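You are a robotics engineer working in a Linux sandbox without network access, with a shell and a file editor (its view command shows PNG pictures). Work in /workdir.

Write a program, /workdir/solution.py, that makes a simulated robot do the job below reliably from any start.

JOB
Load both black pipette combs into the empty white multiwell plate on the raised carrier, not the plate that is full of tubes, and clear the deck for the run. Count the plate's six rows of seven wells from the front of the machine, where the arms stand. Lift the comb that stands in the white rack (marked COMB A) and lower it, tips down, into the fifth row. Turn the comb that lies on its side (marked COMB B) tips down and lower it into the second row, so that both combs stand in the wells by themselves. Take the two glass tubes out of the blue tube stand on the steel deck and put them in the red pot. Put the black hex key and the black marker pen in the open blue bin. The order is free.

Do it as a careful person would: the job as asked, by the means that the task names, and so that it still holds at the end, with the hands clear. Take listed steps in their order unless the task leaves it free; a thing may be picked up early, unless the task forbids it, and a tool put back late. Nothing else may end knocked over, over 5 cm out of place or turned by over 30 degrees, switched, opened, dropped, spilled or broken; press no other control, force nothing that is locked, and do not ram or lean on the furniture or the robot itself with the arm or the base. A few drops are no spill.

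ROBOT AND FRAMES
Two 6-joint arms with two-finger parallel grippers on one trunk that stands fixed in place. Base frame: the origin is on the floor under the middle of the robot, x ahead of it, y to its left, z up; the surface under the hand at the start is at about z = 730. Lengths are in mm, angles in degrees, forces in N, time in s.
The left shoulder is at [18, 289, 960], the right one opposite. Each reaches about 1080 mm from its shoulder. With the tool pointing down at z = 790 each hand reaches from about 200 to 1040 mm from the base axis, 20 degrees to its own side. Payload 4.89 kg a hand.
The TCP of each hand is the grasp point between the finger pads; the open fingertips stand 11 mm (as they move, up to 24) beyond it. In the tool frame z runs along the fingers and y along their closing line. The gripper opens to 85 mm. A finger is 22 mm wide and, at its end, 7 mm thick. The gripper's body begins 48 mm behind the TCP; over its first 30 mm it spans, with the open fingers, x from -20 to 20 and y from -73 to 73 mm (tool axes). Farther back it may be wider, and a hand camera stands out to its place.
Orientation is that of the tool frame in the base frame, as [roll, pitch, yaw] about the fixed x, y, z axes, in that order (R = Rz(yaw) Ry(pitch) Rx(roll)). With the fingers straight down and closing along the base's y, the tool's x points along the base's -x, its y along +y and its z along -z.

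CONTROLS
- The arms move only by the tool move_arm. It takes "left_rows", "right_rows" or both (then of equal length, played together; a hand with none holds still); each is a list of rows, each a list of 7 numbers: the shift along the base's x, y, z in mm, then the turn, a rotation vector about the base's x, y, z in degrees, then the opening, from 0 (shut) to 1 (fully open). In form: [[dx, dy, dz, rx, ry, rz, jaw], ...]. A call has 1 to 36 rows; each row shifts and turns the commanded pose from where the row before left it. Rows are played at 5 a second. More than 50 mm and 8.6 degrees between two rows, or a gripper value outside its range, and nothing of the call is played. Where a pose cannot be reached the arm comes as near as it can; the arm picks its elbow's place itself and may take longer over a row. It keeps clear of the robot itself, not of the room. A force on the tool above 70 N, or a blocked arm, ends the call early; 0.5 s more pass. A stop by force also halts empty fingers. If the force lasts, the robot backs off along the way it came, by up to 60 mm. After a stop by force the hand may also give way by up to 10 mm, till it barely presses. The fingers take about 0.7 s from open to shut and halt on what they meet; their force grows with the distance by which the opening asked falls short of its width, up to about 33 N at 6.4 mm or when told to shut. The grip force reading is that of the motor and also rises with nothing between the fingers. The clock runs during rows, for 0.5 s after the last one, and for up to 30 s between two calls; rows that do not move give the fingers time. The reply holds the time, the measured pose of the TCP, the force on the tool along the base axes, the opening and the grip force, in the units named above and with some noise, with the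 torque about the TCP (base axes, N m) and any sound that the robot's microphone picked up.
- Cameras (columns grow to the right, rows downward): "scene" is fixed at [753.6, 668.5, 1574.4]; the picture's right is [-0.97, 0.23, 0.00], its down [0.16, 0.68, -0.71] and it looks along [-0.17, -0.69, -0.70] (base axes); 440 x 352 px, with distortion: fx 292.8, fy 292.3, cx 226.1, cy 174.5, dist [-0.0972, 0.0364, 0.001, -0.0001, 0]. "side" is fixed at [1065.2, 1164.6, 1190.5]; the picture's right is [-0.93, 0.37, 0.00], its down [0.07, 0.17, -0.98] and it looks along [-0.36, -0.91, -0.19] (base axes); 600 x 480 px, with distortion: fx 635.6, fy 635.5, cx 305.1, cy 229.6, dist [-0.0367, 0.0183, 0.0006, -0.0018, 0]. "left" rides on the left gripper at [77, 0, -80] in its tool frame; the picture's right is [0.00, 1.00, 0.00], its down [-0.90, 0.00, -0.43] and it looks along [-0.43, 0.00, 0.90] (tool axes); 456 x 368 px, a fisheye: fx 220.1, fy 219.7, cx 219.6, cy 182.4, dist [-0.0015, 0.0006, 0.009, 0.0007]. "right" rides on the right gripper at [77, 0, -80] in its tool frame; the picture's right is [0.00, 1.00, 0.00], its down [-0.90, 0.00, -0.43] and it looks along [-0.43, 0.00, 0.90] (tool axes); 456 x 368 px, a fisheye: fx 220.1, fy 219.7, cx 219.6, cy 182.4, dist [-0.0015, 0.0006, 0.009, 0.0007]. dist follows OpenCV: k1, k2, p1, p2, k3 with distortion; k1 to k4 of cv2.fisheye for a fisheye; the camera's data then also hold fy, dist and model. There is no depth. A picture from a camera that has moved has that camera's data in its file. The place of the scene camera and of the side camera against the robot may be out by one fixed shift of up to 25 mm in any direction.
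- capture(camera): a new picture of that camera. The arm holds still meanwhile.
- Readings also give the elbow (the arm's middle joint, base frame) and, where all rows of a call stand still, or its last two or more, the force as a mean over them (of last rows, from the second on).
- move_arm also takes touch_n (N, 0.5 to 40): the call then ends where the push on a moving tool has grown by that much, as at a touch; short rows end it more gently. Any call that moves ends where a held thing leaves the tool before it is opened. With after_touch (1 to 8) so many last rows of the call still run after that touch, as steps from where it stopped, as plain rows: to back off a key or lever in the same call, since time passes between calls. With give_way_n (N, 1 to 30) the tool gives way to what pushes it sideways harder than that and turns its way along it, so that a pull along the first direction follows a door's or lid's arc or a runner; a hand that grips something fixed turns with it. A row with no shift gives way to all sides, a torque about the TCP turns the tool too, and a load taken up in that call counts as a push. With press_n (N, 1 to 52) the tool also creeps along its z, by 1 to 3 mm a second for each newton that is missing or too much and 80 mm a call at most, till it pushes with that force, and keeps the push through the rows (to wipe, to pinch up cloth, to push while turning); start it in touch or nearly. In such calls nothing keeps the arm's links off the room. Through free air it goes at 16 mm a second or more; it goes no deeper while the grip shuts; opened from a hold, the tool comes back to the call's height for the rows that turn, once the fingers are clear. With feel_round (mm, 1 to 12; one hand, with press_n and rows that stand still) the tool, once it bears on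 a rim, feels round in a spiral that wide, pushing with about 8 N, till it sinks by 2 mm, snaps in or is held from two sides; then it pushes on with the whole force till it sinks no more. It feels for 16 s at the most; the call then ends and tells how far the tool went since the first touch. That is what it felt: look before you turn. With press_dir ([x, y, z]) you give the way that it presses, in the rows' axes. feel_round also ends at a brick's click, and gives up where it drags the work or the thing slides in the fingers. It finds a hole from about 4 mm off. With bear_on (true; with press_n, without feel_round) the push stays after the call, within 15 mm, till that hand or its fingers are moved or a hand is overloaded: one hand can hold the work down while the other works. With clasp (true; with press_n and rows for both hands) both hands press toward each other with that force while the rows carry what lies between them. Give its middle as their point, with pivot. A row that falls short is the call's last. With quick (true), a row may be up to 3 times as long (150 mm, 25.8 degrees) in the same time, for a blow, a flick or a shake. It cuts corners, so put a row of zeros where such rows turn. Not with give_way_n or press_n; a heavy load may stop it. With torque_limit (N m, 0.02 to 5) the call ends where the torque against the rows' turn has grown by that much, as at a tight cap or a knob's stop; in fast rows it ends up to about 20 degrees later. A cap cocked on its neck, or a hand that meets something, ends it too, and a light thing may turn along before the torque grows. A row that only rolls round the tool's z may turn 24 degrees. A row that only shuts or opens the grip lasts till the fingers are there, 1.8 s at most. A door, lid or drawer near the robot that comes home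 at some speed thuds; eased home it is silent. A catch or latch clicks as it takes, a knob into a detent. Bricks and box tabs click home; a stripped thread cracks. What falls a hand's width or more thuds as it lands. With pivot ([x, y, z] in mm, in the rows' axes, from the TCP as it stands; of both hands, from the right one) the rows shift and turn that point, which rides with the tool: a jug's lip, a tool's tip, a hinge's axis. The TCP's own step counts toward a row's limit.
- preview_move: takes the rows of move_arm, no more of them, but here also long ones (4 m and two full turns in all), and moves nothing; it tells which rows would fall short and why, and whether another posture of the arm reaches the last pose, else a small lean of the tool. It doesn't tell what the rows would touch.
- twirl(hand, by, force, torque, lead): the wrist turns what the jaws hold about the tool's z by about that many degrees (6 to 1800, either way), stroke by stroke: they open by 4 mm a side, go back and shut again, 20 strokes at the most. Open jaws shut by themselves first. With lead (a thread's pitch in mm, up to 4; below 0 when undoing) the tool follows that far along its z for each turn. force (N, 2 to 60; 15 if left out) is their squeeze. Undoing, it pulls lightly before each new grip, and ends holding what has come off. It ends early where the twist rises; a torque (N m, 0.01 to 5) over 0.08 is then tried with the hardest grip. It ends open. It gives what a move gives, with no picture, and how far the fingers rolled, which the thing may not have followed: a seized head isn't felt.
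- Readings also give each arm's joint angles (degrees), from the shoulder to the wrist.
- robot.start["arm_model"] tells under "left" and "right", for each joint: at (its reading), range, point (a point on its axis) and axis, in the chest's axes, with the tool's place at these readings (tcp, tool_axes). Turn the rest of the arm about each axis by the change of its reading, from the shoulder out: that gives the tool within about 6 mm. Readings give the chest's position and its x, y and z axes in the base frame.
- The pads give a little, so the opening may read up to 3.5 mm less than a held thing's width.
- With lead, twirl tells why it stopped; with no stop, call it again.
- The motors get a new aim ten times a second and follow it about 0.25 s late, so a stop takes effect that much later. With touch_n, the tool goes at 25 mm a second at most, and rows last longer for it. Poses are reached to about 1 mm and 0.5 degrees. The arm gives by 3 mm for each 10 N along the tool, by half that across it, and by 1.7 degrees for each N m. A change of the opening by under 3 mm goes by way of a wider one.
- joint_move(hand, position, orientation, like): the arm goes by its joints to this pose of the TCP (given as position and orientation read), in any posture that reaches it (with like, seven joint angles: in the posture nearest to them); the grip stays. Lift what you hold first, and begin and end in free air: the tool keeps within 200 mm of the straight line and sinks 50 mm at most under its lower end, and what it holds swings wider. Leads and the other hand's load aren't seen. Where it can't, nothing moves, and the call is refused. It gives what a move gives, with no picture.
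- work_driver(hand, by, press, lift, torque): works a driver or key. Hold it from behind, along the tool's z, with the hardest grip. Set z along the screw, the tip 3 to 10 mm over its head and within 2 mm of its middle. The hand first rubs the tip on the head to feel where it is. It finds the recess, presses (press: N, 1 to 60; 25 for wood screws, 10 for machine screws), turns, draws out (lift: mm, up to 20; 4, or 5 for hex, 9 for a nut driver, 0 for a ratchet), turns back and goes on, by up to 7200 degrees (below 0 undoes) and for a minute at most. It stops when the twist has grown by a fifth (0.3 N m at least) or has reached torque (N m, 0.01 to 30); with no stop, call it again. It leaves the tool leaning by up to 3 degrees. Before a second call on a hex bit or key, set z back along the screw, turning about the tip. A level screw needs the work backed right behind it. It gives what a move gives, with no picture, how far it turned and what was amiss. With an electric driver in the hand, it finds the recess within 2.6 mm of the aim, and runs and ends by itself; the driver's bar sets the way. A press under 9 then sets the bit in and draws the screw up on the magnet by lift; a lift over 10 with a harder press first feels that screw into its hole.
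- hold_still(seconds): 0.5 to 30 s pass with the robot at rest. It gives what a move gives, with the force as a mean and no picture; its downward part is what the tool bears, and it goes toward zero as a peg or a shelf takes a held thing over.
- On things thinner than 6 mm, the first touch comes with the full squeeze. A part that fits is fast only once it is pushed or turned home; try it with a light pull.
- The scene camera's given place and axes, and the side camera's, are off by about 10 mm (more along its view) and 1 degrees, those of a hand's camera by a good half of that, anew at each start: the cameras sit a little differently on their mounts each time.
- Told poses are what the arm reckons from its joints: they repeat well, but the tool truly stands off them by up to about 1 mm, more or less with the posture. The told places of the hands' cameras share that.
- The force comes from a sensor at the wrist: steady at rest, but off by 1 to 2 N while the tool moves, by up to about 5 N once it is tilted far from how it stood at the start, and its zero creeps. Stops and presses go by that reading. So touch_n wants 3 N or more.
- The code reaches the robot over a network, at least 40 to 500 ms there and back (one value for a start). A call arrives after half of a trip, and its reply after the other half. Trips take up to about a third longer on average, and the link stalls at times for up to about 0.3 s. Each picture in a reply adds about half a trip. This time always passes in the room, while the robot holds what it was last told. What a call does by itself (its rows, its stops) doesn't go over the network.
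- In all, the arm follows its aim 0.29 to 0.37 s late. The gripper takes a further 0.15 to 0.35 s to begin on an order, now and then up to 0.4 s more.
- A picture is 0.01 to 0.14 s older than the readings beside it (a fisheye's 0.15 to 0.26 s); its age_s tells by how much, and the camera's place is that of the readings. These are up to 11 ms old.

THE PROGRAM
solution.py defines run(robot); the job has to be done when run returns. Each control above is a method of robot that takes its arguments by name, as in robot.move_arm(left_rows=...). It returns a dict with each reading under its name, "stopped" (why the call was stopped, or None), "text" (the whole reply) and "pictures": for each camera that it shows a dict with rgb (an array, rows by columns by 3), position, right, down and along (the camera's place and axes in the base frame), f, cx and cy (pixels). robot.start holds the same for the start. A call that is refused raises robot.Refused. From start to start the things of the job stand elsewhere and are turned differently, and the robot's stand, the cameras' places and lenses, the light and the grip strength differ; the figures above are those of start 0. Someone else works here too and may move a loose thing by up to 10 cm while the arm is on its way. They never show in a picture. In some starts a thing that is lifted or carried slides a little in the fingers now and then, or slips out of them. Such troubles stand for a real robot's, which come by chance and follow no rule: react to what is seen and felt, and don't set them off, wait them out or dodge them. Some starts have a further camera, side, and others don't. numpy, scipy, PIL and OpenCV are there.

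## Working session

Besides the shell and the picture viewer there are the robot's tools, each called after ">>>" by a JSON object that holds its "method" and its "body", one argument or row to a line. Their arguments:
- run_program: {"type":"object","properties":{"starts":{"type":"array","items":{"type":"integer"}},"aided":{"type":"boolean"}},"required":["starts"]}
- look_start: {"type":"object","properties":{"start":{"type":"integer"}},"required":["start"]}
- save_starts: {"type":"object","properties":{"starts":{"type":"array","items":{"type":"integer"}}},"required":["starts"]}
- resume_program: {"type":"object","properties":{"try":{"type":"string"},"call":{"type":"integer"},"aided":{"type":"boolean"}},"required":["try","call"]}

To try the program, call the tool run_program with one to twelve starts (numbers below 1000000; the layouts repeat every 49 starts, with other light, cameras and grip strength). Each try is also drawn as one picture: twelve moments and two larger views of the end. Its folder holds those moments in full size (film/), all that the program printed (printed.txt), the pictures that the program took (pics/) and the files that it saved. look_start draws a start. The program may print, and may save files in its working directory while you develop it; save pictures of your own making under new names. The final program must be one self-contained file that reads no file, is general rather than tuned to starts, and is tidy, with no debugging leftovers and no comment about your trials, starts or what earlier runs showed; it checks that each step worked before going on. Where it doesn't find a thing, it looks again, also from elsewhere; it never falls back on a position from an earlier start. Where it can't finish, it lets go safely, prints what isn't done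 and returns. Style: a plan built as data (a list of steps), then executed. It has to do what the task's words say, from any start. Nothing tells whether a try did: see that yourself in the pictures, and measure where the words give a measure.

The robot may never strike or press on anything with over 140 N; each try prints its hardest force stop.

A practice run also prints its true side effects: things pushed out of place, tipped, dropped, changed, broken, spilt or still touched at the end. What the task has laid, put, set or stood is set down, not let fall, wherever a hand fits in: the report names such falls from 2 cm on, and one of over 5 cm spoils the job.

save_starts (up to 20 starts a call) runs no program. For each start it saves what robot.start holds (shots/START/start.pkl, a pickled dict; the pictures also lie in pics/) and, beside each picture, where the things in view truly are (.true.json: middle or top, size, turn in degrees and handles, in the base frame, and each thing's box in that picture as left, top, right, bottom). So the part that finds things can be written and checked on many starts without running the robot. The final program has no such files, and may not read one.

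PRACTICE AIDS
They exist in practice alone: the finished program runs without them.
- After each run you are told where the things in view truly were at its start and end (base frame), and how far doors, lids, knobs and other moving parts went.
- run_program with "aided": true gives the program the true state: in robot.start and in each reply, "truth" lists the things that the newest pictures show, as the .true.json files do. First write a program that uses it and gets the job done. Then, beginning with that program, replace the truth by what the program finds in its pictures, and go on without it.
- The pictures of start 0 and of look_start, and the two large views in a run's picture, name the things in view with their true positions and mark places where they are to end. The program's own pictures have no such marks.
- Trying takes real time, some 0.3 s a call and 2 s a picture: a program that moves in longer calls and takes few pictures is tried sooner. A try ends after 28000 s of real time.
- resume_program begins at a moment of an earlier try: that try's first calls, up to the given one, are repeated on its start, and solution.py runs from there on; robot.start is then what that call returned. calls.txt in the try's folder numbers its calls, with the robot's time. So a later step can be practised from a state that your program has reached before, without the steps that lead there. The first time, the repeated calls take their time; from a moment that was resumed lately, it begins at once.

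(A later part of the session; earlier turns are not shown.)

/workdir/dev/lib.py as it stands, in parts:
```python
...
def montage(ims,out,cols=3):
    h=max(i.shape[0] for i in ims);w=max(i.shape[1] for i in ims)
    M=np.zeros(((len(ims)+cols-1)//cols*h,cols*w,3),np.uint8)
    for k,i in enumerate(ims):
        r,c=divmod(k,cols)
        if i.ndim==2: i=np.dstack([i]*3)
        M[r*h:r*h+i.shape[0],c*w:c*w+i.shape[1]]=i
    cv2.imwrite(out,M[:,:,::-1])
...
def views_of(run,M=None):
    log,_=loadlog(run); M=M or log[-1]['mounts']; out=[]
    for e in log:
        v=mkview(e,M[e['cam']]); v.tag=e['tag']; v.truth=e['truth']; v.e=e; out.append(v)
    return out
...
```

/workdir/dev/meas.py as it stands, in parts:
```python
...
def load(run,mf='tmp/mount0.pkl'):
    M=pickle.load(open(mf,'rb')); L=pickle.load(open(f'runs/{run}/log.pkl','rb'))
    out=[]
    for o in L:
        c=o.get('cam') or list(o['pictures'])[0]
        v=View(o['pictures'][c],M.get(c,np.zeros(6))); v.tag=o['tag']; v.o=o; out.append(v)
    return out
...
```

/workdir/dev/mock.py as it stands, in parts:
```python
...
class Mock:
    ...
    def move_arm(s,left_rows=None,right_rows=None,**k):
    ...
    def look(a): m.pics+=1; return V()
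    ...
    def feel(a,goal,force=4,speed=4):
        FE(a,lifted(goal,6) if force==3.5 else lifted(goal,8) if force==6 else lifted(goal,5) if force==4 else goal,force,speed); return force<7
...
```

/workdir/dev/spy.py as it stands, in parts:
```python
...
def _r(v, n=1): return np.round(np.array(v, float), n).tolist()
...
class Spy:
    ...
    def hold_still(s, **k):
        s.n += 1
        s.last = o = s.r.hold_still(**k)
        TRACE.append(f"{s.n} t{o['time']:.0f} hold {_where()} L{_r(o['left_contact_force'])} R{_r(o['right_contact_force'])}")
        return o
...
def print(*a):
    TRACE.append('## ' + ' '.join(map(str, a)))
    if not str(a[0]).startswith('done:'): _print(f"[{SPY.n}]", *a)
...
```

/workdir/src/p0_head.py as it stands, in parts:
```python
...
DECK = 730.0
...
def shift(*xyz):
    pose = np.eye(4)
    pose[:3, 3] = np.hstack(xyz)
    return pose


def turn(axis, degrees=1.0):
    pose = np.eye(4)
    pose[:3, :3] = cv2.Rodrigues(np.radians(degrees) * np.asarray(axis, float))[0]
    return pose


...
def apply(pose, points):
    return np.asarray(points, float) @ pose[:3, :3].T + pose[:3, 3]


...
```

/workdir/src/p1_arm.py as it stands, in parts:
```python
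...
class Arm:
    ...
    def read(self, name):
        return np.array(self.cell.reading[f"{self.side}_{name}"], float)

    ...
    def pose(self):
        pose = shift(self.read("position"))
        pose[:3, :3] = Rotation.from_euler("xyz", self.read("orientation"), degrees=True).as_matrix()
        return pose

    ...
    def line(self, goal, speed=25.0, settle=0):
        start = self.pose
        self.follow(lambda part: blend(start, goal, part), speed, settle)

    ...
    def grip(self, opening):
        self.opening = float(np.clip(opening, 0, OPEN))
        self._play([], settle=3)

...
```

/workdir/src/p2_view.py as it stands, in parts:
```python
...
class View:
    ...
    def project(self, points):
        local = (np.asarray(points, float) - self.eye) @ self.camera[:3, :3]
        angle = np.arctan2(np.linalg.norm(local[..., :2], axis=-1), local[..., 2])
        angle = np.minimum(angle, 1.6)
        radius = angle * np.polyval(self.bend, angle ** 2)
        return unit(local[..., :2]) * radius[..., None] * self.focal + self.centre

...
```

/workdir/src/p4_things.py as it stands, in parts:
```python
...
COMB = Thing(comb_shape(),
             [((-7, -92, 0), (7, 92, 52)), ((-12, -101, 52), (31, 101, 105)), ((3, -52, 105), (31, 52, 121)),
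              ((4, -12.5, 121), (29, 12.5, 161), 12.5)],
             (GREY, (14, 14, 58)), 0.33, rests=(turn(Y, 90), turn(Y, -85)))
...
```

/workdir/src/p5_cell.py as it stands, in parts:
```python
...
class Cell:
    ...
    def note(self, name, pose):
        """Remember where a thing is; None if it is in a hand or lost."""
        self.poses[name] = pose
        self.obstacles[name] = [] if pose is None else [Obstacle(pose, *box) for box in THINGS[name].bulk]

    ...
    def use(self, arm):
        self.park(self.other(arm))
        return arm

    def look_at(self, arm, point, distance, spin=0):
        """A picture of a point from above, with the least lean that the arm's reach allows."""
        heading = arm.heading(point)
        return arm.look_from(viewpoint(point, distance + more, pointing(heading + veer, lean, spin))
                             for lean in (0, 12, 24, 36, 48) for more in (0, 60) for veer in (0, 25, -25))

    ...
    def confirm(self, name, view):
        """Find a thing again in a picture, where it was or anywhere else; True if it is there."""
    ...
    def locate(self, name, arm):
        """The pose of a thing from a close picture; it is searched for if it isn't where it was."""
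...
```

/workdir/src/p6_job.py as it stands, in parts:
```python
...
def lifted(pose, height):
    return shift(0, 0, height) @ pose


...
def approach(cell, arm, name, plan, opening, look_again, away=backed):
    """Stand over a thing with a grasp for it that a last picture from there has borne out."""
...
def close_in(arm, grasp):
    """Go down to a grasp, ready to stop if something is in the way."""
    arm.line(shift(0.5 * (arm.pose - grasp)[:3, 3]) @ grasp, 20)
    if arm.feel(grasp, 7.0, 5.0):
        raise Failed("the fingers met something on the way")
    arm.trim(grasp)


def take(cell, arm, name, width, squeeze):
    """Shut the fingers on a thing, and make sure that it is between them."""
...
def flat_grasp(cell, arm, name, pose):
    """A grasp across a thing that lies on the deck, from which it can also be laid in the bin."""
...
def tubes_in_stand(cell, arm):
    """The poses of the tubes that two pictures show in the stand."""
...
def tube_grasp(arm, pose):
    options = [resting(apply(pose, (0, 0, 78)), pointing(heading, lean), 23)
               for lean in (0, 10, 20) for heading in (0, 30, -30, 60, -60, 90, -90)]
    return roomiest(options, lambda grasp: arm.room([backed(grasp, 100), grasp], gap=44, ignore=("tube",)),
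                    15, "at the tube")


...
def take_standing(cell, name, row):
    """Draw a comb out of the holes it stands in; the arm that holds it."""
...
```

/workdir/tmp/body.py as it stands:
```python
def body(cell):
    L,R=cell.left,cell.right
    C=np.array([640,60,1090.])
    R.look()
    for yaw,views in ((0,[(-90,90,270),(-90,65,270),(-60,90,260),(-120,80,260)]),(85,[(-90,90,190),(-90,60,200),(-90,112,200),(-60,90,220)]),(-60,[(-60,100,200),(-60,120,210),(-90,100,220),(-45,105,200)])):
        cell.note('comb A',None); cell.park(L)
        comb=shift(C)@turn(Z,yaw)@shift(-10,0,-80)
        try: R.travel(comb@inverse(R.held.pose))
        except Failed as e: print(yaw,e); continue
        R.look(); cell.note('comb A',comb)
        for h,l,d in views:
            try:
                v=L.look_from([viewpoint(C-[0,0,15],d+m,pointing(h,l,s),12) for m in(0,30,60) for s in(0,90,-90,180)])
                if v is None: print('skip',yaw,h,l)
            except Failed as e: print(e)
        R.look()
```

```bash
cd /workdir && grep -n PIC runs/013_start4/trace.txt | sed -n 30,42p | cut -c1-120; python3 - <<'E'
import pickle
d=pickle.load(open('runs/013_start4/log.pkl','rb'))
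for e in d['log']:
    for t in e['truth'] or []:
        if t['name'] in('hex key',): last=t
print(last)
E
cat > tmp/body_key.py <<'E'
def body(cell):
    arm=cell.right; R=cell.robot
    def rep(tag):
        r=cell.reading
        print(tag,'z%.1f gap%.1f g%.0f F%s'%(arm.pose[2,3],arm.gap,r['right_grasp_force'],_r(r['right_contact_force'])), (r['stopped'] or '')[:50])
    def rows(rs,**k):
        cell.reading=R.move_arm(right_rows=rs,**k)
    for variant in ('d3','d5','p10','p20','d1.5','d8'):
        try:
            grasp=approach(cell,arm,'key',lambda pose: flat_grasp(cell,arm,'key',pose),19,lambda v: cell.confirm('key',v))
            close_in(arm,lifted(grasp,6)); arm.feel(lifted(grasp,-5),4.0,1.0); rep(variant+' touch')
            z0=arm.pose.copy(); n=float(variant[1:])
            if variant[0]=='d':
                rows([[0,0,-n/2,0,0,0,19/85]]*2+[[0]*6+[19/85]]*2); rep('  pressed')
                rows([[0]*7]*3)
            else:
                rows([[0]*6+[19/85]]*6,press_n=n); rep('  pressed')
                rows([[0]*7]*6,press_n=n)
            arm.opening=0; rep('  shut')
            if arm.gap>3:
                arm.line(lifted(z0,15),8); rep('  up')
                rows([[20,0,0,0,0,5,0],[-20,0,0,0,0,-5,0],[0,20,10,0,0,0,0],[0,-20,-10,0,0,0,0]]*4); rep('  shaken')
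                R.hold_still(seconds=8); arm.line(lifted(z0,14),8); rep('  waited')
                arm.look(); print('   ',[(t['centre'],t['tilt']) for t in R.truth if t['name']=='hex key'])
                arm.line(lifted(z0,0.5),6)
            arm.grip(19); arm.line(lifted(z0,100))
            cell.confirm('key',arm.look())
        except Failed as t:
            print(variant,t); arm.grip(19); arm.line(lifted(arm.pose,80)); cell.confirm('key',arm.look())
E
```

```text
118:74 PIC29 right _plain_run/discard_tube/tubes_in_stand
126:76 PIC30 right _plain_run/discard_tube/approach
136:83 PIC31 right _plain_run/discard_tube/over
147:89 PIC32 right _plain_run/stow/locate/look_at
151:91 PIC33 right _plain_run/stow/approach
162:99 PIC34 right _plain_run/stow/locate/look_at
166:101 PIC35 right _plain_run/stow/approach
177:108 PIC36 right _plain_run
180:110 PIC37 right _plain_run/stow/locate/look_at
184:112 PIC38 right _plain_run/stow/approach
195:120 PIC39 right _plain_run/stow/over
205:127 PIC40 right _plain_run/stow/lies_in_bin/look_at
212:129 PIC41 right _plain_run/load_comb/take_standing/approach
{'name': 'hex key', 'centre': [712.0, -100.0, 732.0], 'size': [95.0, 36.0, 5.0], 'yaw': -76.0, 'tilt': 0, 'foot_top_z': [730.0, 735.0], 'handles': [[696.0, -95.0, 732.0]]}
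```

```bash
cd /workdir && python3 dev/resume.py 013_start4 32 tmp/body_key.py
```

```text
call 89
```

>>> {"method": "resume_program", "body": {
  "try": "013_start4",
  "call": 89,
  "aided": true
}}

```text
start 4: the program ran to its end; ended at 430 s after 87 calls; force stops 0; side effects: none; picture: runs/014_start4/film.png
truly, at the start (base frame, mm): pipette comb middle [650.0, 340.0, 815.0], turned -90.0 degrees; left plate fifth row top [926.0, -183.0, 964.0], turned -90.0 degrees; pipette comb middle [915.0, 91.0, 751.0], turned -82.0 degrees; left plate second row top [836.0, -183.0, 964.0], turned -90.0 degrees; glass tube middle [650.0, -236.0, 788.0], turned -90.0 degrees; reject pot middle [410.0, -397.0, 773.0], turned -19.0 degrees; glass tube middle [650.0, -308.0, 788.0], turned -90.0 degrees; hex key middle [584.0, -115.0, 732.0], turned -92.0 degrees; parts bin middle [463.0, 163.0, 792.0], turned -2.0 degrees; marker pen middle [406.0, -114.0, 739.0], turned -65.0 degrees; glass tube middle [805.0, -350.0, 955.0], turned -90.0 degrees; glass tube middle [805.0, -378.0, 955.0], turned -90.0 degrees; glass tube middle [805.0, -407.0, 955.0], turned -90.0 degrees; glass tube middle [805.0, -435.0, 955.0], turned -90.0 degrees; glass tube middle [836.0, -350.0, 955.0], turned -90.0 degrees; glass tube middle [836.0, -378.0, 955.0], turned -90.0 degrees
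truly, at the end (base frame, mm): pipette comb middle [650.0, 340.0, 815.0], turned -90.0 degrees; left plate fifth row top [926.0, -183.0, 964.0], turned -90.0 degrees; pipette comb middle [915.0, 91.0, 751.0], turned -82.0 degrees; left plate second row top [836.0, -183.0, 964.0], turned -90.0 degrees; glass tube middle [387.0, -393.0, 778.0], turned -116.0 degrees; reject pot middle [410.0, -397.0, 773.0], turned -19.0 degrees; glass tube middle [433.0, -394.0, 778.0], turned -119.0 degrees; hex key middle [588.0, -116.0, 732.0], turned -96.0 degrees; parts bin middle [463.0, 163.0, 792.0], turned -2.0 degrees; marker pen middle [406.0, -114.0, 739.0], turned -65.0 degrees; blue tube stand middle [650.0, -310.0, 755.0], turned -90.0 degrees; lint-free wipe middle [675.0, 87.0, 731.0], its own corners [[602.0, 166.0, 731.0], [598.0, 19.0, 732.0], [745.0, 11.0, 731.0], [749.0, 158.0, 731.0]], 100% lying open; glass tube middle [805.0, -350.0, 955.0], turned -90.0 degrees; multiwell plate middle [881.0, -183.0, 989.0], turned -90.0 degrees; glass tube middle [805.0, -378.0, 955.0], turned -90.0 degrees; glass tube middle [836.0, -350.0, 955.0], turned -90.0 degrees
truly, parts that move: plate carrier turns from 0 (shut) to 180 (open) degrees: 0 at the start, 0 to 0 on the way, 0 at the end; spray bottle trigger turns from 0 (shut) to 20 (open) degrees: -0 at the start, -0 to -0 on the way, -0 at the end; digital scale tare button slides from 0 (shut) to 2 (open) mm: -0 at the start, -0 to -0 on the way, -0 at the end; black feed screw turns from 0 (shut) to 360 (open) degrees: -0 at the start, -0 to -0 on the way, -0 at the end; lift column slides from 0 (shut) to 120 (open) mm: -0 at the start, -0 to -0 on the way, -0 at the end
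[5] d3 touch z754.3 gap19.2 g0 F[-0.4, 0.0, 0.8] stopped in row 11 (right hand): the force on the t
[6]   pressed z754.2 gap19.2 g0 F[-2.0, -1.5, 7.2] 
[7]   shut z754.3 gap6.4 g36 F[-1.0, -1.1, 7.4] 
[8]   up z765.6 gap6.4 g37 F[-0.3, 0.0, -0.8] 
[9]   shaken z765.9 gap6.4 g36 F[0.4, 0.4, -0.8] 
[11]   waited z768.8 gap6.4 g36 F[-0.5, -0.4, -0.9] 
[12]     [([583.0, -115.0, 747.0], 0)]
[21] d5 touch z754.2 gap18.9 g0 F[-0.2, -0.4, 0.1] stopped in row 9 (right hand): the force on the to
[22]   pressed z754.0 gap19.2 g1 F[-2.2, -1.3, 11.5] 
[23]   shut z754.1 gap6.4 g36 F[0.7, -0.4, 11.5] 
[24]   up z764.2 gap6.4 g36 F[0.0, -0.4, -1.0] 
[25]   shaken z764.5 gap6.4 g37 F[-0.1, -0.5, -0.2] 
[27]   waited z768.3 gap6.4 g36 F[-0.2, -0.3, -1.3] 
[28]     [([583.0, -116.0, 747.0], 2)]
[37] p10 touch z754.1 gap18.9 g0 F[-0.4, -0.3, 0.4] stopped in row 10 (right hand): the force on the t
[38]   pressed z754.1 gap19.2 g1 F[-2.7, -1.6, 9.5] 
[39]   shut z754.1 gap6.4 g36 F[-1.8, -1.3, 9.8] 
[40]   up z764.8 gap6.4 g36 F[-0.1, -0.6, -0.9] 
[41]   shaken z764.6 gap6.4 g36 F[0.3, 0.1, -0.4] 
[43]   waited z768.3 gap6.4 g36 F[-0.7, -0.5, -0.2] 
[44]     [([584.0, -115.0, 747.0], 0)]
[53] p20 touch z754.1 gap18.9 g0 F[-0.5, 0.3, 0.1] stopped in row 11 (right hand): the force on the t
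[54]   pressed z754.0 gap19.5 g3 F[-4.8, -2.1, 19.8] 
[55]   shut z754.3 gap6.4 g37 F[-5.3, -2.4, 19.8] 
[56] p20 the right arm fell short
[65] d1.5 touch z754.1 gap18.9 g0 F[-0.6, -0.1, 0.7] stopped in row 9 (right hand): the force on the to
[66]   pressed z754.1 gap18.9 g0 F[-1.5, -0.7, 4.7] 
[67]   shut z754.2 gap6.4 g36 F[-0.8, -0.8, 4.3] 
[68]   up z767.1 gap6.4 g36 F[-0.4, 0.1, -0.7] 
[69]   shaken z767.9 gap6.4 g36 F[-0.3, -0.1, -0.6] 
[71]   waited z767.7 gap6.4 g36 F[0.1, 0.6, -0.4] 
[72]     [([586.0, -116.0, 746.0], 0)]
[81] d8 touch z754.2 gap18.9 g0 F[-0.3, 0.1, 0.4] stopped in row 9 (right hand): the force on the to
[82]   pressed z754.0 gap19.5 g2 F[-5.3, -2.9, 18.5] 
[83]   shut z754.1 gap6.4 g37 F[-5.5, -2.5, 20.1] 
[84] d8 the right arm fell short
```

```bash
cd /workdir && for r in 013_start2 013_start4 013_start6 013_start8 013_start1 013_start7; do echo == $r; grep -E 'measure_held_comb:' runs/$r/trace.txt | sed 's/.*measure_held_comb: //; s/, / /g' | cut -c1-110; done; cat > tmp/k1.py <<'E'
exec(open('dev/lib.py').read())
V=views_of('014_start4'); ims=[]
for v in V:
    if v.gap<8:
        p=v.project(apply(v.tool,(0,0,20))).astype(int); im=v.rgb[p[1]-45:p[1]+45,p[0]-55:p[0]+55].astype(np.uint8)
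        ims.append(cv2.resize(im,None,fx=4,fy=4,interpolation=cv2.INTER_CUBIC))
montage(ims[:2],'tmp/a.png',2)
E
python3 tmp/k1.py
```

```text
== 013_start2
[545.5 340.5 864.2] yaw0.0 z[0.081 -0.002 0.997] ERR[-0.0 0.4 -0.4] tyaw-90.0 tilt5/4.6 dyaw0.0 H[0.3 0.2 -0.6
[826.7 -183.2 1036.4] yaw-0.1 z[0.001 -0.001 1.0] ERR[-0.3 -0.3 -0.1] tyaw-90.0 tilt0/0.1 dyaw-0.1 H[0.3 -0.4 
[826.7 -183.2 1021.4] yaw-0.2 z[0.0 -0.001 1.0] ERR[0.8 -0.3 -0.1] tyaw-90.0 tilt0/0.1 dyaw-0.2 H[0.3 -0.4 -0.
[745.3 81.0 850.8] yaw22.6 z[0.057 0.025 0.998] ERR[0.1 -0.1 -0.4] tyaw-68.0 tilt1/3.6 dyaw0.6 H[2.5 0.8 -0.5]
[735.6 -182.9 1037.2] yaw0.1 z[-0.001 -0.001 1.0] ERR[-0.4 -0.9 -0.3] tyaw-90.0 tilt3/0.0 dyaw0.1 H[3.1 -0.9 0
[736.1 -183.2 1021.7] yaw0.1 z[-0.002 -0.001 1.0] ERR[0.0 -0.2 0.3] tyaw-90.0 tilt3/0.1 dyaw0.1 H[2.4 -0.2 -0.
== 013_start4
[644.3 342.2 865.5] yaw0.3 z[0.078 -0.003 0.997] ERR[-0.5 1.0 -0.1] tyaw-90.0 tilt5/4.5 dyaw0.3 H[-1.4 0.9 -0.
[924.8 -182.3 1036.3] yaw0.1 z[0.011 0.003 1.0] ERR[-0.3 1.0 -0.4] tyaw-90.0 tilt1/0.7 dyaw0.1 H[-0.2 1.2 0.1]
[925.6 -181.3 1021.5] yaw0.0 z[0.001 -0.004 1.0] ERR[-0.3 1.3 0.0] tyaw-90.0 tilt0/0.3 dyaw0.0 H[-0.7 1.1 -0.5
[798.7 104.8 850.9] yaw38.5 z[0.041 0.026 0.999] ERR[-0.1 0.1 -0.1] tyaw-52.0 tilt1/2.8 dyaw0.5 H[1.4 1.7 -1.0
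[834.5 -183.2 1036.3] yaw0.1 z[0.004 0.004 1.0] ERR[-0.1 0.2 -0.2] tyaw-90.0 tilt2/0.4 dyaw0.1 H[1.6 0.4 -0.7]
[834.9 -182.0 1021.6] yaw-0.0 z[0.002 0.005 1.0] ERR[0.1 0.4 0.1] tyaw-90.0 tilt2/0.3 dyaw-0.0 H[2.7 0.7 -0.5]
== 013_start6
[542.4 389.8 864.8] yaw0.1 z[0.077 0.002 0.997] ERR[-1.4 0.0 0.3] tyaw-90.0 tilt5/4.4 dyaw0.1 H[-2.3 0.2 0.1] 
[825.4 -132.9 1036.3] yaw0.1 z[-0.0 -0.002 1.0] ERR[-1.6 1.0 -0.2] tyaw-90.0 tilt0/0.1 dyaw0.1 H[-2.1 0.9 -0.7
[826.3 -133.2 1021.8] yaw0.0 z[-0.005 0.005 1.0] ERR[-1.1 1.2 -0.7] tyaw-90.0 tilt0/0.4 dyaw0.0 H[-0.9 0.5 -0.
[745.0 131.1 851.1] yaw22.8 z[0.048 0.018 0.999] ERR[0.1 -0.6 0.0] tyaw-67.0 tilt1/2.9 dyaw-0.2 H[1.9 -0.0 -0.
[734.9 -132.1 1037.3] yaw-0.1 z[0.002 -0.005 1.0] ERR[0.1 0.5 -0.3] tyaw-90.0 tilt2/0.3 dyaw-0.1 H[2.7 0.1 -0.
[734.9 -132.9 1021.7] yaw-0.1 z[-0.002 0.001 1.0] ERR[-0.2 0.2 0.2] tyaw-90.0 tilt2/0.1 dyaw-0.1 H[2.1 -0.8 -0
== 013_start8
[593.1 291.3 843.9] yaw-0.2 z[0.077 -0.002 0.997] ERR[-0.7 0.2 -0.6] tyaw-90.0 tilt5/4.4 dyaw-0.2 H[-0.6 0.1 -
[876.9 -232.6 1036.5] yaw-0.3 z[0.003 -0.004 1.0] ERR[0.2 0.0 -1.0] tyaw-90.0 tilt0/0.3 dyaw-0.3 H[-0.1 -0.2 -
[877.1 -234.1 1021.2] yaw0.2 z[-0.008 0.007 1.0] ERR[-0.5 0.5 -0.2] tyaw-90.0 tilt0/0.6 dyaw0.2 H[-0.4 -0.1 -0
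[798.6 78.4 850.2] yaw37.9 z[0.048 0.034 0.998] ERR[0.3 1.2 0.0] tyaw-52.0 tilt2/3.3 dyaw-0.1 H[1.2 2.2 0.0] c
[785.8 -231.8 1036.4] yaw-0.2 z[-0.001 -0.003 1.0] ERR[0.7 1.9 -0.1] tyaw-90.0 tilt2/0.2 dyaw-0.2 H[2.1 1.7 0.
[785.6 -233.9 1021.4] yaw-0.2 z[0.002 0.005 1.0] ERR[0.8 1.5 -0.2] tyaw-90.0 tilt2/0.3 dyaw-0.2 H[2.4 1.8 0.3]
== 013_start1
[596.1 341.6 862.8] yaw0.5 z[0.061 -0.007 0.998] ERR[-0.0 0.1 -0.4] tyaw-90.0 tilt4/3.5 dyaw0.4 H[0.1 0.8 -0.5
[877.0 -182.4 1036.7] yaw-0.1 z[-0.001 -0.004 1.0] ERR[-0.1 0.2 -0.8] tyaw-90.0 tilt0/0.2 dyaw-0.1 H[0.3 0.0 -
[876.5 -183.1 1021.2] yaw0.4 z[0.001 0.004 1.0] ERR[0.6 0.2 -0.3] tyaw-90.0 tilt0/0.2 dyaw0.4 H[0.1 0.5 -0.8] 
== 013_start7
[746.4 83.4 851.0] yaw23.4 z[0.049 0.017 0.999] ERR[0.5 0.7 -0.2] tyaw-67.0 tilt1/3.0 dyaw0.4 H[1.4 1.3 -0.1] 
[735.3 -183.2 1036.2] yaw0.2 z[0.005 0.001 1.0] ERR[0.7 0.9 -0.4] tyaw-90.0 tilt1/0.3 dyaw0.2 H[2.5 -0.1 0.1] 
[735.2 -184.5 1022.4] yaw-0.2 z[-0.001 0.005 1.0] ERR[0.1 0.8 -0.1] tyaw-90.0 tilt2/0.3 dyaw-0.2 H[2.5 0.1 -0.
```

View /workdir/tmp/a.png

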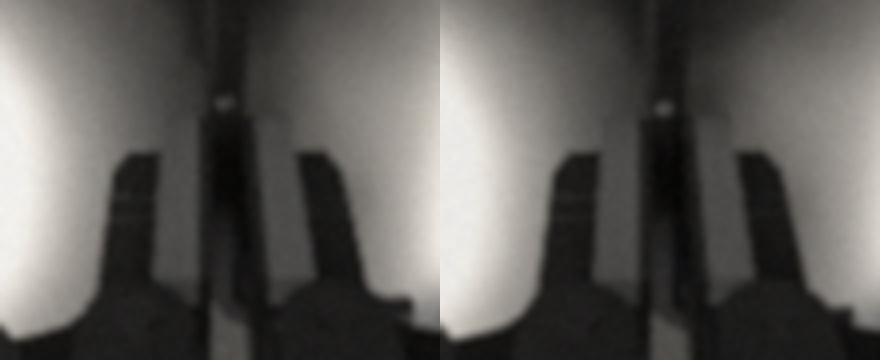

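```bash
cd /workdir && cat > tmp/body_key.py <<'E'
def body(cell):
    arm=cell.right; R=cell.robot
    def rep(): return 'z%.1f gap%.1f g%.0f Fz%.0f|'%(arm.pose[2,3],arm.gap,cell.reading['right_grasp_force'],cell.reading['right_contact_force'][2])
    def rows(rs,**k):
        cell.reading=R.move_arm(right_rows=rs,**k)
    for n,ask in ((4,0),(4,4.0),(4,0),(4,3.0),(0,4.0),(0,0)):
        out=f'd{n} ask{ask}: '
        try:
            grasp=approach(cell,arm,'key',lambda pose: flat_grasp(cell,arm,'key',pose),19,lambda v: cell.confirm('key',v))
            close_in(arm,lifted(grasp,6)); arm.feel(lifted(grasp,-5),4.0,1.0)
            z0=arm.pose.copy()
            if n: rows([[0,0,-n/2,0,0,0,19/85]]*2+[[0]*6+[19/85]]*2)
            arm.grip(ask); out+=rep()
            if arm.gap>4.5:
                arm.line(lifted(z0,100),20); out+=rep()
                for k in range(2):
                    arm.line(shift(-80,-60,140)@z0@turn(Z,70),28); arm.line(lifted(z0,100),28); out+=rep()
                    cell.reading=R.hold_still(seconds=5)
                arm.line(lifted(z0,8),20); arm.feel(lifted(z0,-3),3.5,1.5); out+=rep()
            arm.grip(19); arm.line(lifted(z0,100))
            cell.confirm('key',arm.look()); print(out)
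        except Failed as t:
            print(out,t,rep()); arm.grip(19); arm.line(lifted(arm.pose,60)); cell.locate('key',arm)
E
python3 dev/resume.py 013_start4 32 tmp/body_key.py
```

```text
call 89
```

>>> {"method": "resume_program", "body": {
  "try": "013_start4",
  "call": 89,
  "aided": true
}}

```text
start 4: the program ran to its end; ended at 498 s after 100 calls; force stops 0; side effects: hex key was dropped, not set down; hex key was let fall 13 cm into its place; picture: runs/015_start4/film.png
truly, at the start (base frame, mm): pipette comb middle [650.0, 340.0, 815.0], turned -90.0 degrees; left plate fifth row top [926.0, -183.0, 964.0], turned -90.0 degrees; pipette comb middle [915.0, 91.0, 751.0], turned -82.0 degrees; left plate second row top [836.0, -183.0, 964.0], turned -90.0 degrees; glass tube middle [650.0, -236.0, 788.0], turned -90.0 degrees; reject pot middle [410.0, -397.0, 773.0], turned -19.0 degrees; glass tube middle [650.0, -308.0, 788.0], turned -90.0 degrees; hex key middle [584.0, -115.0, 732.0], turned -92.0 degrees; parts bin middle [463.0, 163.0, 792.0], turned -2.0 degrees; marker pen middle [406.0, -114.0, 739.0], turned -65.0 degrees; glass tube middle [805.0, -350.0, 955.0], turned -90.0 degrees; glass tube middle [805.0, -378.0, 955.0], turned -90.0 degrees; glass tube middle [805.0, -407.0, 955.0], turned -90.0 degrees; glass tube middle [805.0, -435.0, 955.0], turned -90.0 degrees; glass tube middle [836.0, -350.0, 955.0], turned -90.0 degrees; glass tube middle [836.0, -378.0, 955.0], turned -90.0 degrees
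truly, at the end (base frame, mm): pipette comb middle [650.0, 340.0, 815.0], turned -90.0 degrees; left plate fifth row top [926.0, -183.0, 964.0], turned -90.0 degrees; pipette comb middle [915.0, 91.0, 751.0], turned -82.0 degrees; left plate second row top [836.0, -183.0, 964.0], turned -90.0 degrees; glass tube middle [387.0, -393.0, 778.0], turned -116.0 degrees; reject pot middle [410.0, -397.0, 773.0], turned -19.0 degrees; glass tube middle [433.0, -394.0, 778.0], turned -119.0 degrees; hex key middle [565.0, -214.0, 732.0], turned -106.0 degrees; parts bin middle [463.0, 163.0, 792.0], turned -2.0 degrees; marker pen middle [406.0, -114.0, 739.0], turned -65.0 degrees; blue tube stand middle [650.0, -310.0, 755.0], turned -90.0 degrees; glass tube middle [805.0, -350.0, 955.0], turned -90.0 degrees; glass tube middle [805.0, -378.0, 955.0], turned -90.0 degrees; glass tube middle [836.0, -350.0, 955.0], turned -90.0 degrees; glass tube middle [805.0, -407.0, 955.0], turned -90.0 degrees; multiwell plate middle [881.0, -183.0, 989.0], turned -90.0 degrees
truly, parts that move: lift column slides from 0 (shut) to 120 (open) mm: -0 at the start, -0 to -0 on the way, -0 at the end
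[19] d4 ask0: z753.9 gap6.4 g37 Fz9|z851.0 gap6.4 g37 Fz-1|z854.0 gap6.4 g37 Fz-1|z853.6 gap6.4 g36 Fz-0|z754.2 gap6.4 g36 Fz-0|
[38] d4 ask4.0: z754.3 gap6.4 g6 Fz11|z850.5 gap6.4 g6 Fz-0|z854.3 gap6.4 g6 Fz-1|z854.4 gap6.4 g6 Fz-0|z754.3 gap6.4 g6 Fz0|
[48] d4 ask0: z754.4 gap6.4 g37 Fz11|z850.1 gap6.4 g37 Fz-1| it slipped out of the fingers z885.8 gap0.0 g28 Fz-0|
[72] d4 ask3.0: z754.2 gap6.4 g11 Fz10|z850.3 gap6.4 g12 Fz-1|z853.8 gap6.4 g11 Fz-1|z853.9 gap6.4 g11 Fz0|z754.4 gap6.4 g12 Fz0|
[90] d0 ask4.0: z754.5 gap6.4 g7 Fz0|z854.0 gap6.4 g7 Fz-0|z855.0 gap6.4 g7 Fz-0|z854.5 gap6.4 g7 Fz-1|z754.6 gap6.1 g7 Fz1|
[96] d0 ask0:  it slipped out of the fingers z758.8 gap0.0 g31 Fz1|
```

```bash
cd /workdir && grep -n PIC runs/013_start4/trace.txt | sed -n '22,29p;42,60p' | sed 's/_plain_run\///' | cut -c1-90; cat > tmp/body_tube.py <<'E'
def shots(cell,arm,p,key):
    p=np.r_[p[:2],DECK]
    for d,s in ((380,0),(260,60),(260,-60)): cell.look_at(arm,p,d,s)
    print([(t['centre'],t['yaw'],t['tilt']) for t in cell.robot.truth if key in t['name'] and t['centre'][2]<930])
def body(cell):
    arm=cell.right
    for ask in (4,10,3.3,10,2.5):
        arm.grip(ask)
        if ask<9: print(ask,arm.gap,cell.reading['right_grasp_force'])
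    for off in ((-70,40,0),(0,0,0)):
        tubes=tubes_in_stand(cell,arm); cell.note('tube',tubes[0])
        close_in(arm,approach(cell,arm,'tube',lambda pose: tube_grasp(arm,pose),44,lambda v: True))
        take(cell,arm,'tube',23,4.5); arm.line(lifted(arm.pose,100),12); arm.line(shift(off)@arm.pose)
        arm.held=None; p=arm.pose[:3,3]; arm.grip(40); print(_r(p),cell.reading.get('heard')); arm.grip(85)
        shots(cell,arm,p,'tube')
E
```

```text
65:50 PIC21 right survey/look_at
78:52 PIC22 right discard_tube/tubes_in_stand/locate/look_at
82:54 PIC23 right discard_tube/tubes_in_stand
84:56 PIC24 right discard_tube/tubes_in_stand
92:58 PIC25 right discard_tube/approach
101:64 PIC26 right discard_tube/over
112:70 PIC27 right discard_tube/tubes_in_stand/locate/look_at
116:72 PIC28 right discard_tube/tubes_in_stand
212:129 PIC41 right load_comb/take_standing/approach
221:134 PIC42 right load_comb/seat/measure_held_comb
229:138 PIC43 right load_comb/seat/measure_held_comb
235:140 PIC44 right load_comb/seat/measure_held_comb
247:147 PIC45 right load_comb/stands_in_row/look_at
254:150 PIC46 left load_comb/take_lying/locate/look_at
258:152 PIC47 left load_comb/take_lying/draw_closer/approach
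270:160 PIC48 left load_comb/take_lying/locate/look_at
274:162 PIC49 left load_comb/take_lying/approach
282:167 PIC50 left load_comb/seat/measure_held_comb
290:171 PIC51 left load_comb/seat/measure_held_comb
296:173 PIC52 left load_comb/seat/measure_held_comb
309:181 PIC53 left load_comb/stands_in_row/look_at
```

```bash
cd /workdir && python3 dev/resume.py 013_start4 22 tmp/body_tube.py
```

```text
call 52
```

>>> {"method": "resume_program", "body": {
  "try": "013_start4",
  "call": 52,
  "aided": true
}}

```text
start 4: the program ran to its end; ended at 256 s after 48 calls; force stops 0; side effects: none; picture: runs/016_start4/film.png
truly, at the start (base frame, mm): pipette comb middle [650.0, 340.0, 815.0], turned -90.0 degrees; left plate fifth row top [926.0, -183.0, 964.0], turned -90.0 degrees; pipette comb middle [915.0, 91.0, 751.0], turned -82.0 degrees; left plate second row top [836.0, -183.0, 964.0], turned -90.0 degrees; glass tube middle [650.0, -236.0, 788.0], turned -90.0 degrees; reject pot middle [410.0, -397.0, 773.0], turned -19.0 degrees; glass tube middle [650.0, -308.0, 788.0], turned -90.0 degrees; hex key middle [584.0, -115.0, 732.0], turned -92.0 degrees; parts bin middle [463.0, 163.0, 792.0], turned -2.0 degrees; marker pen middle [406.0, -114.0, 739.0], turned -65.0 degrees; glass tube middle [805.0, -350.0, 955.0], turned -90.0 degrees; glass tube middle [805.0, -378.0, 955.0], turned -90.0 degrees; glass tube middle [805.0, -407.0, 955.0], turned -90.0 degrees; glass tube middle [805.0, -435.0, 955.0], turned -90.0 degrees; glass tube middle [836.0, -350.0, 955.0], turned -90.0 degrees; glass tube middle [836.0, -378.0, 955.0], turned -90.0 degrees
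truly, at the end (base frame, mm): pipette comb middle [650.0, 340.0, 815.0], turned -90.0 degrees; left plate fifth row top [926.0, -183.0, 964.0], turned -90.0 degrees; pipette comb middle [915.0, 91.0, 751.0], turned -82.0 degrees; left plate second row top [836.0, -183.0, 964.0], turned -90.0 degrees; glass tube middle [652.0, -236.0, 788.0], turned -92.0 degrees; reject pot middle [410.0, -397.0, 773.0], turned -19.0 degrees; glass tube middle [562.0, -218.0, 738.0], turned -150.0 degrees; hex key middle [584.0, -115.0, 732.0], turned -92.0 degrees; parts bin middle [463.0, 163.0, 792.0], turned -2.0 degrees; marker pen middle [406.0, -114.0, 739.0], turned -65.0 degrees; glass tube middle [805.0, -350.0, 955.0], turned -90.0 degrees; glass tube middle [805.0, -378.0, 955.0], turned -90.0 degrees; glass tube middle [836.0, -350.0, 955.0], turned -90.0 degrees; blue tube stand middle [650.0, -310.0, 755.0], turned -90.0 degrees; glass tube middle [805.0, -407.0, 955.0], turned -90.0 degrees; glass tube middle [836.0, -378.0, 955.0], turned -90.0 degrees
truly, parts that move: plate carrier turns from 0 (shut) to 180 (open) degrees: 0 at the start, 0 to 0 on the way, 0 at the end; spray bottle trigger turns from 0 (shut) to 20 (open) degrees: -0 at the start, -0 to -0 on the way, -0 at the end; digital scale tare button slides from 0 (shut) to 2 (open) mm: -0 at the start, -0 to -0 on the way, -0 at the end; black feed screw turns from 0 (shut) to 360 (open) degrees: -0 at the start, -0 to -0 on the way, -0 at the end
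[1] 4 4.5 0.0
[3] 3.3 2.9 0.1
[5] 2.5 1.9 0.1
[20] [579.7, -266.3, 943.0] thud
[27] [([650.0, -236.0, 788.0], -90.0, 3), ([562.0, -218.0, 738.0], -150.0, 86), ([650.0, -310.0, 755.0], -90.0, 0)]
[41] [649.5, -234.6, 943.2] None
[48] [([652.0, -236.0, 788.0], -92.0, 7), ([562.0, -218.0, 738.0], -150.0, 86), ([650.0, -310.0, 755.0], -90.0, 0)]
```

```bash
cd /workdir && cat > tmp/k1.py <<'E'
exec(open('dev/lib.py').read())
V=views_of('016_start4'); ims=[]
for i,v in enumerate(V):
    if 'shots' in v.tag: ims.append(v.rgb.astype(np.uint8)); print(i,end=' ')
montage(ims,'tmp/a.png',3)
E
python3 tmp/k1.py
```

```text
4 5 6 11 12 13 
```

View /workdir/tmp/a.png

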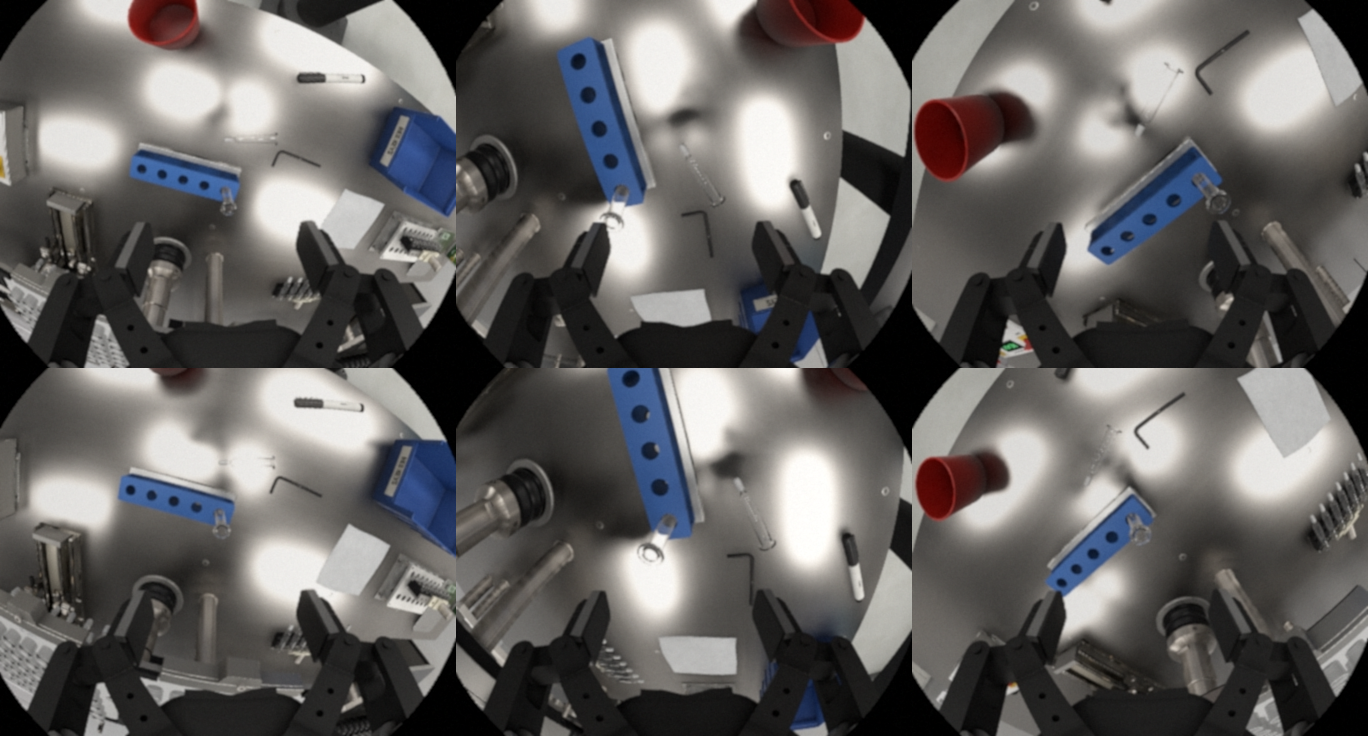

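```bash
cd /workdir && for r in 012_start5 013_start1 013_start7; do echo == $r; grep -E -B3 'left the tool|no longer in|SLIP' runs/$r/trace.txt | grep -E '^[0-9]+ t' | sed 's/_plain_run\///; s/, / /g; s/stopped in //' | cut -c1-150 | tail -7; done
cat > tmp/body_a.py <<'E'
def shots(cell,arm,p,key):
    p=np.r_[p[:2],DECK+30]
    for d,s in ((400,0),(300,70),(300,-70)): cell.look_at(arm,p,d,s)
    print([(t['centre'],t['yaw'],t['tilt'],t['handles']) for t in cell.robot.truth if key in t['name'] and t['centre'][2]<930])
def body(cell):
    arm=take_standing(cell,'comb A',5)
    arm.line(shift(OFF)@arm.pose)
    p=apply(arm.pose@arm.held.pose,COMB.middle); arm.held=None; arm.grip(60); print(_r(p),cell.reading.get('heard')); arm.grip(85)
    shots(cell,cell.use(cell.left),p,'comb')
E
(echo "OFF=(0,0,0)"; cat tmp/body_a.py) > tmp/b.py; python3 dev/resume.py 013_start4 41 tmp/b.py
```

```text
== 012_start5
93 t251 r stow/take/grip n3 -> [545.7 -56.6 754.2] F[1.0 0.2 0.6] T[0.03 0.14 -0.01] gap6.4 g40.1
94 t253 r stow/carry n8 -> [546.3 -56.6 854.0] F[0.5 -0.5 -0.6] T[0.08 0.07 -0.02] gap6.4 g40.6
95 t257 r stow/over/travel n13 -> [500.2 115.2 939.8] F[1.0 -0.5 0.4] T[0.11 0.15 -0.02] gap0.0 g30.9 STOP row 11 (right hand): the held thing left th
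169 t505 r load_comb/take_standing/close_in/feel n10 -> [661.7 339.1 881.6] F[1.0 0.8 -1.6] T[-0.05 0.05 -0.02] gap55.0 g0.2
170 t507 r load_comb/take_standing/take/grip n3 -> [661.6 339.5 880.7] F[1.3 2.9 -1.6] T[0.07 -0.02 -0.03] gap25.0 g42.0
171 t510 r load_comb/take_standing/carry n13 -> [670.8 338.6 984.6] F[1.9 1.6 -2.0] T[-0.08 0.07 -0.04] gap0.0 g24.9 STOP row 12 (right hand): the hel
== 013_start1
95 t273 r stow/take/grip n3 -> [538.3 -151.4 754.4] F[0.2 0.1 0.4] T[-0.02 0.02 0.0] gap6.4 g39.5
96 t275 r stow/carry n8 -> [537.7 -150.7 853.8] F[0.3 0.1 -0.6] T[-0.01 0.05 -0.02] gap6.4 g39.3
97 t279 r stow/over/travel n36 -> [538.3 -100.2 871.0] F[0.2 0.3 0.4] T[-0.05 0.03 0.0] gap0.0 g30.9 STOP row 9 (right hand): the held thing left the 
== 013_start7
134 t340 r load_comb/take_standing/close_in/trim n4 -> [562.0 339.5 881.1] F[0.1 0.5 -0.6] T[0.01 -0.06 -0.02] gap54.8 g0.1
135 t342 r load_comb/take_standing/take/grip n3 -> [562.2 339.1 881.1] F[0.2 0.7 -1.2] T[-0.05 -0.09 -0.09] gap24.8 g38.1
136 t344 r load_comb/take_standing/carry n13 -> [569.6 339.6 955.3] F[0.7 0.2 -1.1] T[0.08 -0.05 0.02] gap0.0 g30.0 STOP row 10 (right hand): the held
call 129
```

>>> {"method": "resume_program", "body": {
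  "try": "013_start4",
  "call": 129,
  "aided": true
}}

```text
start 4: the program ran to its end; ended at 385 s after 17 calls; force stops 0; side effects: hex key was dropped, not set down; hex key was let fall 10 cm into its place; picture: runs/017_start4/film.png
truly, at the start (base frame, mm): pipette comb middle [650.0, 340.0, 815.0], turned -90.0 degrees; left plate fifth row top [926.0, -183.0, 964.0], turned -90.0 degrees; pipette comb middle [915.0, 91.0, 751.0], turned -82.0 degrees; left plate second row top [836.0, -183.0, 964.0], turned -90.0 degrees; glass tube middle [650.0, -236.0, 788.0], turned -90.0 degrees; reject pot middle [410.0, -397.0, 773.0], turned -19.0 degrees; glass tube middle [650.0, -308.0, 788.0], turned -90.0 degrees; hex key middle [584.0, -115.0, 732.0], turned -92.0 degrees; parts bin middle [463.0, 163.0, 792.0], turned -2.0 degrees; marker pen middle [406.0, -114.0, 739.0], turned -65.0 degrees; glass tube middle [805.0, -350.0, 955.0], turned -90.0 degrees; glass tube middle [805.0, -378.0, 955.0], turned -90.0 degrees; glass tube middle [805.0, -407.0, 955.0], turned -90.0 degrees; glass tube middle [805.0, -435.0, 955.0], turned -90.0 degrees; glass tube middle [836.0, -350.0, 955.0], turned -90.0 degrees; glass tube middle [836.0, -378.0, 955.0], turned -90.0 degrees
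truly, at the end (base frame, mm): pipette comb middle [965.0, 435.0, 751.0], turned -95.0 degrees; left plate fifth row top [926.0, -183.0, 964.0], turned -90.0 degrees; pipette comb middle [915.0, 91.0, 751.0], turned -82.0 degrees; left plate second row top [836.0, -183.0, 964.0], turned -90.0 degrees; glass tube middle [387.0, -393.0, 778.0], turned -116.0 degrees; reject pot middle [410.0, -397.0, 773.0], turned -19.0 degrees; glass tube middle [433.0, -394.0, 778.0], turned -119.0 degrees; hex key middle [712.0, -100.0, 732.0], turned -76.0 degrees; parts bin middle [463.0, 163.0, 792.0], turned -2.0 degrees; marker pen middle [464.0, 162.0, 743.0], turned 88.0 degrees; digital scale tare button middle [629.0, 545.0, 749.0], slid to -0.0 (shut 0.0, open 2.0); lint-free wipe middle [675.0, 87.0, 731.0], its own corners [[602.0, 166.0, 731.0], [598.0, 19.0, 732.0], [745.0, 11.0, 731.0], [749.0, 158.0, 731.0]], 100% lying open; digital scale middle [715.0, 600.0, 739.0], turned -90.0 degrees
truly, parts that move: lift column slides from 0 (shut) to 120 (open) mm: -0 at the start, -0 to -0 on the way, -0 at the end; spray bottle trigger turns from 0 (shut) to 20 (open) degrees: -0 at the start, -0 to -0 on the way, -0 at the end; middle left machine door turns from 0 (shut) to 100 (open) degrees: 0 at the start, 0 to 0 on the way, 0 at the end; digital scale tare button slides from 0 (shut) to 2 (open) mm: -0 at the start, -0 to -0 on the way, -0 at the end; far left machine door turns from 0 (shut) to 100 (open) degrees: 0 at the start, 0 to 0 on the way, 0 at the end
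[8] [660.8, 341.2, 945.9] thud, thud
[17] [([965.0, 435.0, 751.0], -95.0, 86, [[907.0, 440.0, 761.0]]), ([915.0, 91.0, 751.0], -82.0, 90, [[974.0, 99.0, 745.0]])]
```

```bash
cd /workdir && cat > tmp/k1.py <<'E'
exec(open('dev/lib.py').read())
V=views_of('017_start4'); ims=[]
for i,v in enumerate(V):
    if 'shots' in v.tag: ims.append(v.rgb.astype(np.uint8)); print(i,end=' ')
V=views_of('012_start5'); print([(i,v.tag[-40:]) for i,v in enumerate(V)][-9:])
k=[i for i,v in enumerate(V) if 'take_standing' in v.tag][0]
ims+=[v.rgb.astype(np.uint8) for v in V[k+1:k+4]]
montage(ims,'tmp/a.png',3)
E
python3 tmp/k1.py
```

```text
1 2 3 [(85, 'load_comb/take_lying/locate/look_at'), (86, 'load_comb/take_lying/locate/look_at'), (87, 'load_comb/take_lying/locate/look_at'), (88, 'load_comb/take_lying/locate/look_at'), (89, 'load_comb/take_lying/locate/look_at'), (90, 'load_comb/take_lying/locate/look_at'), (91, 'load_comb/take_lying/locate/look_at'), (92, 'load_comb/take_lying/locate/look_at'), (93, 'load_comb/take_lying/locate/look_at')]
```

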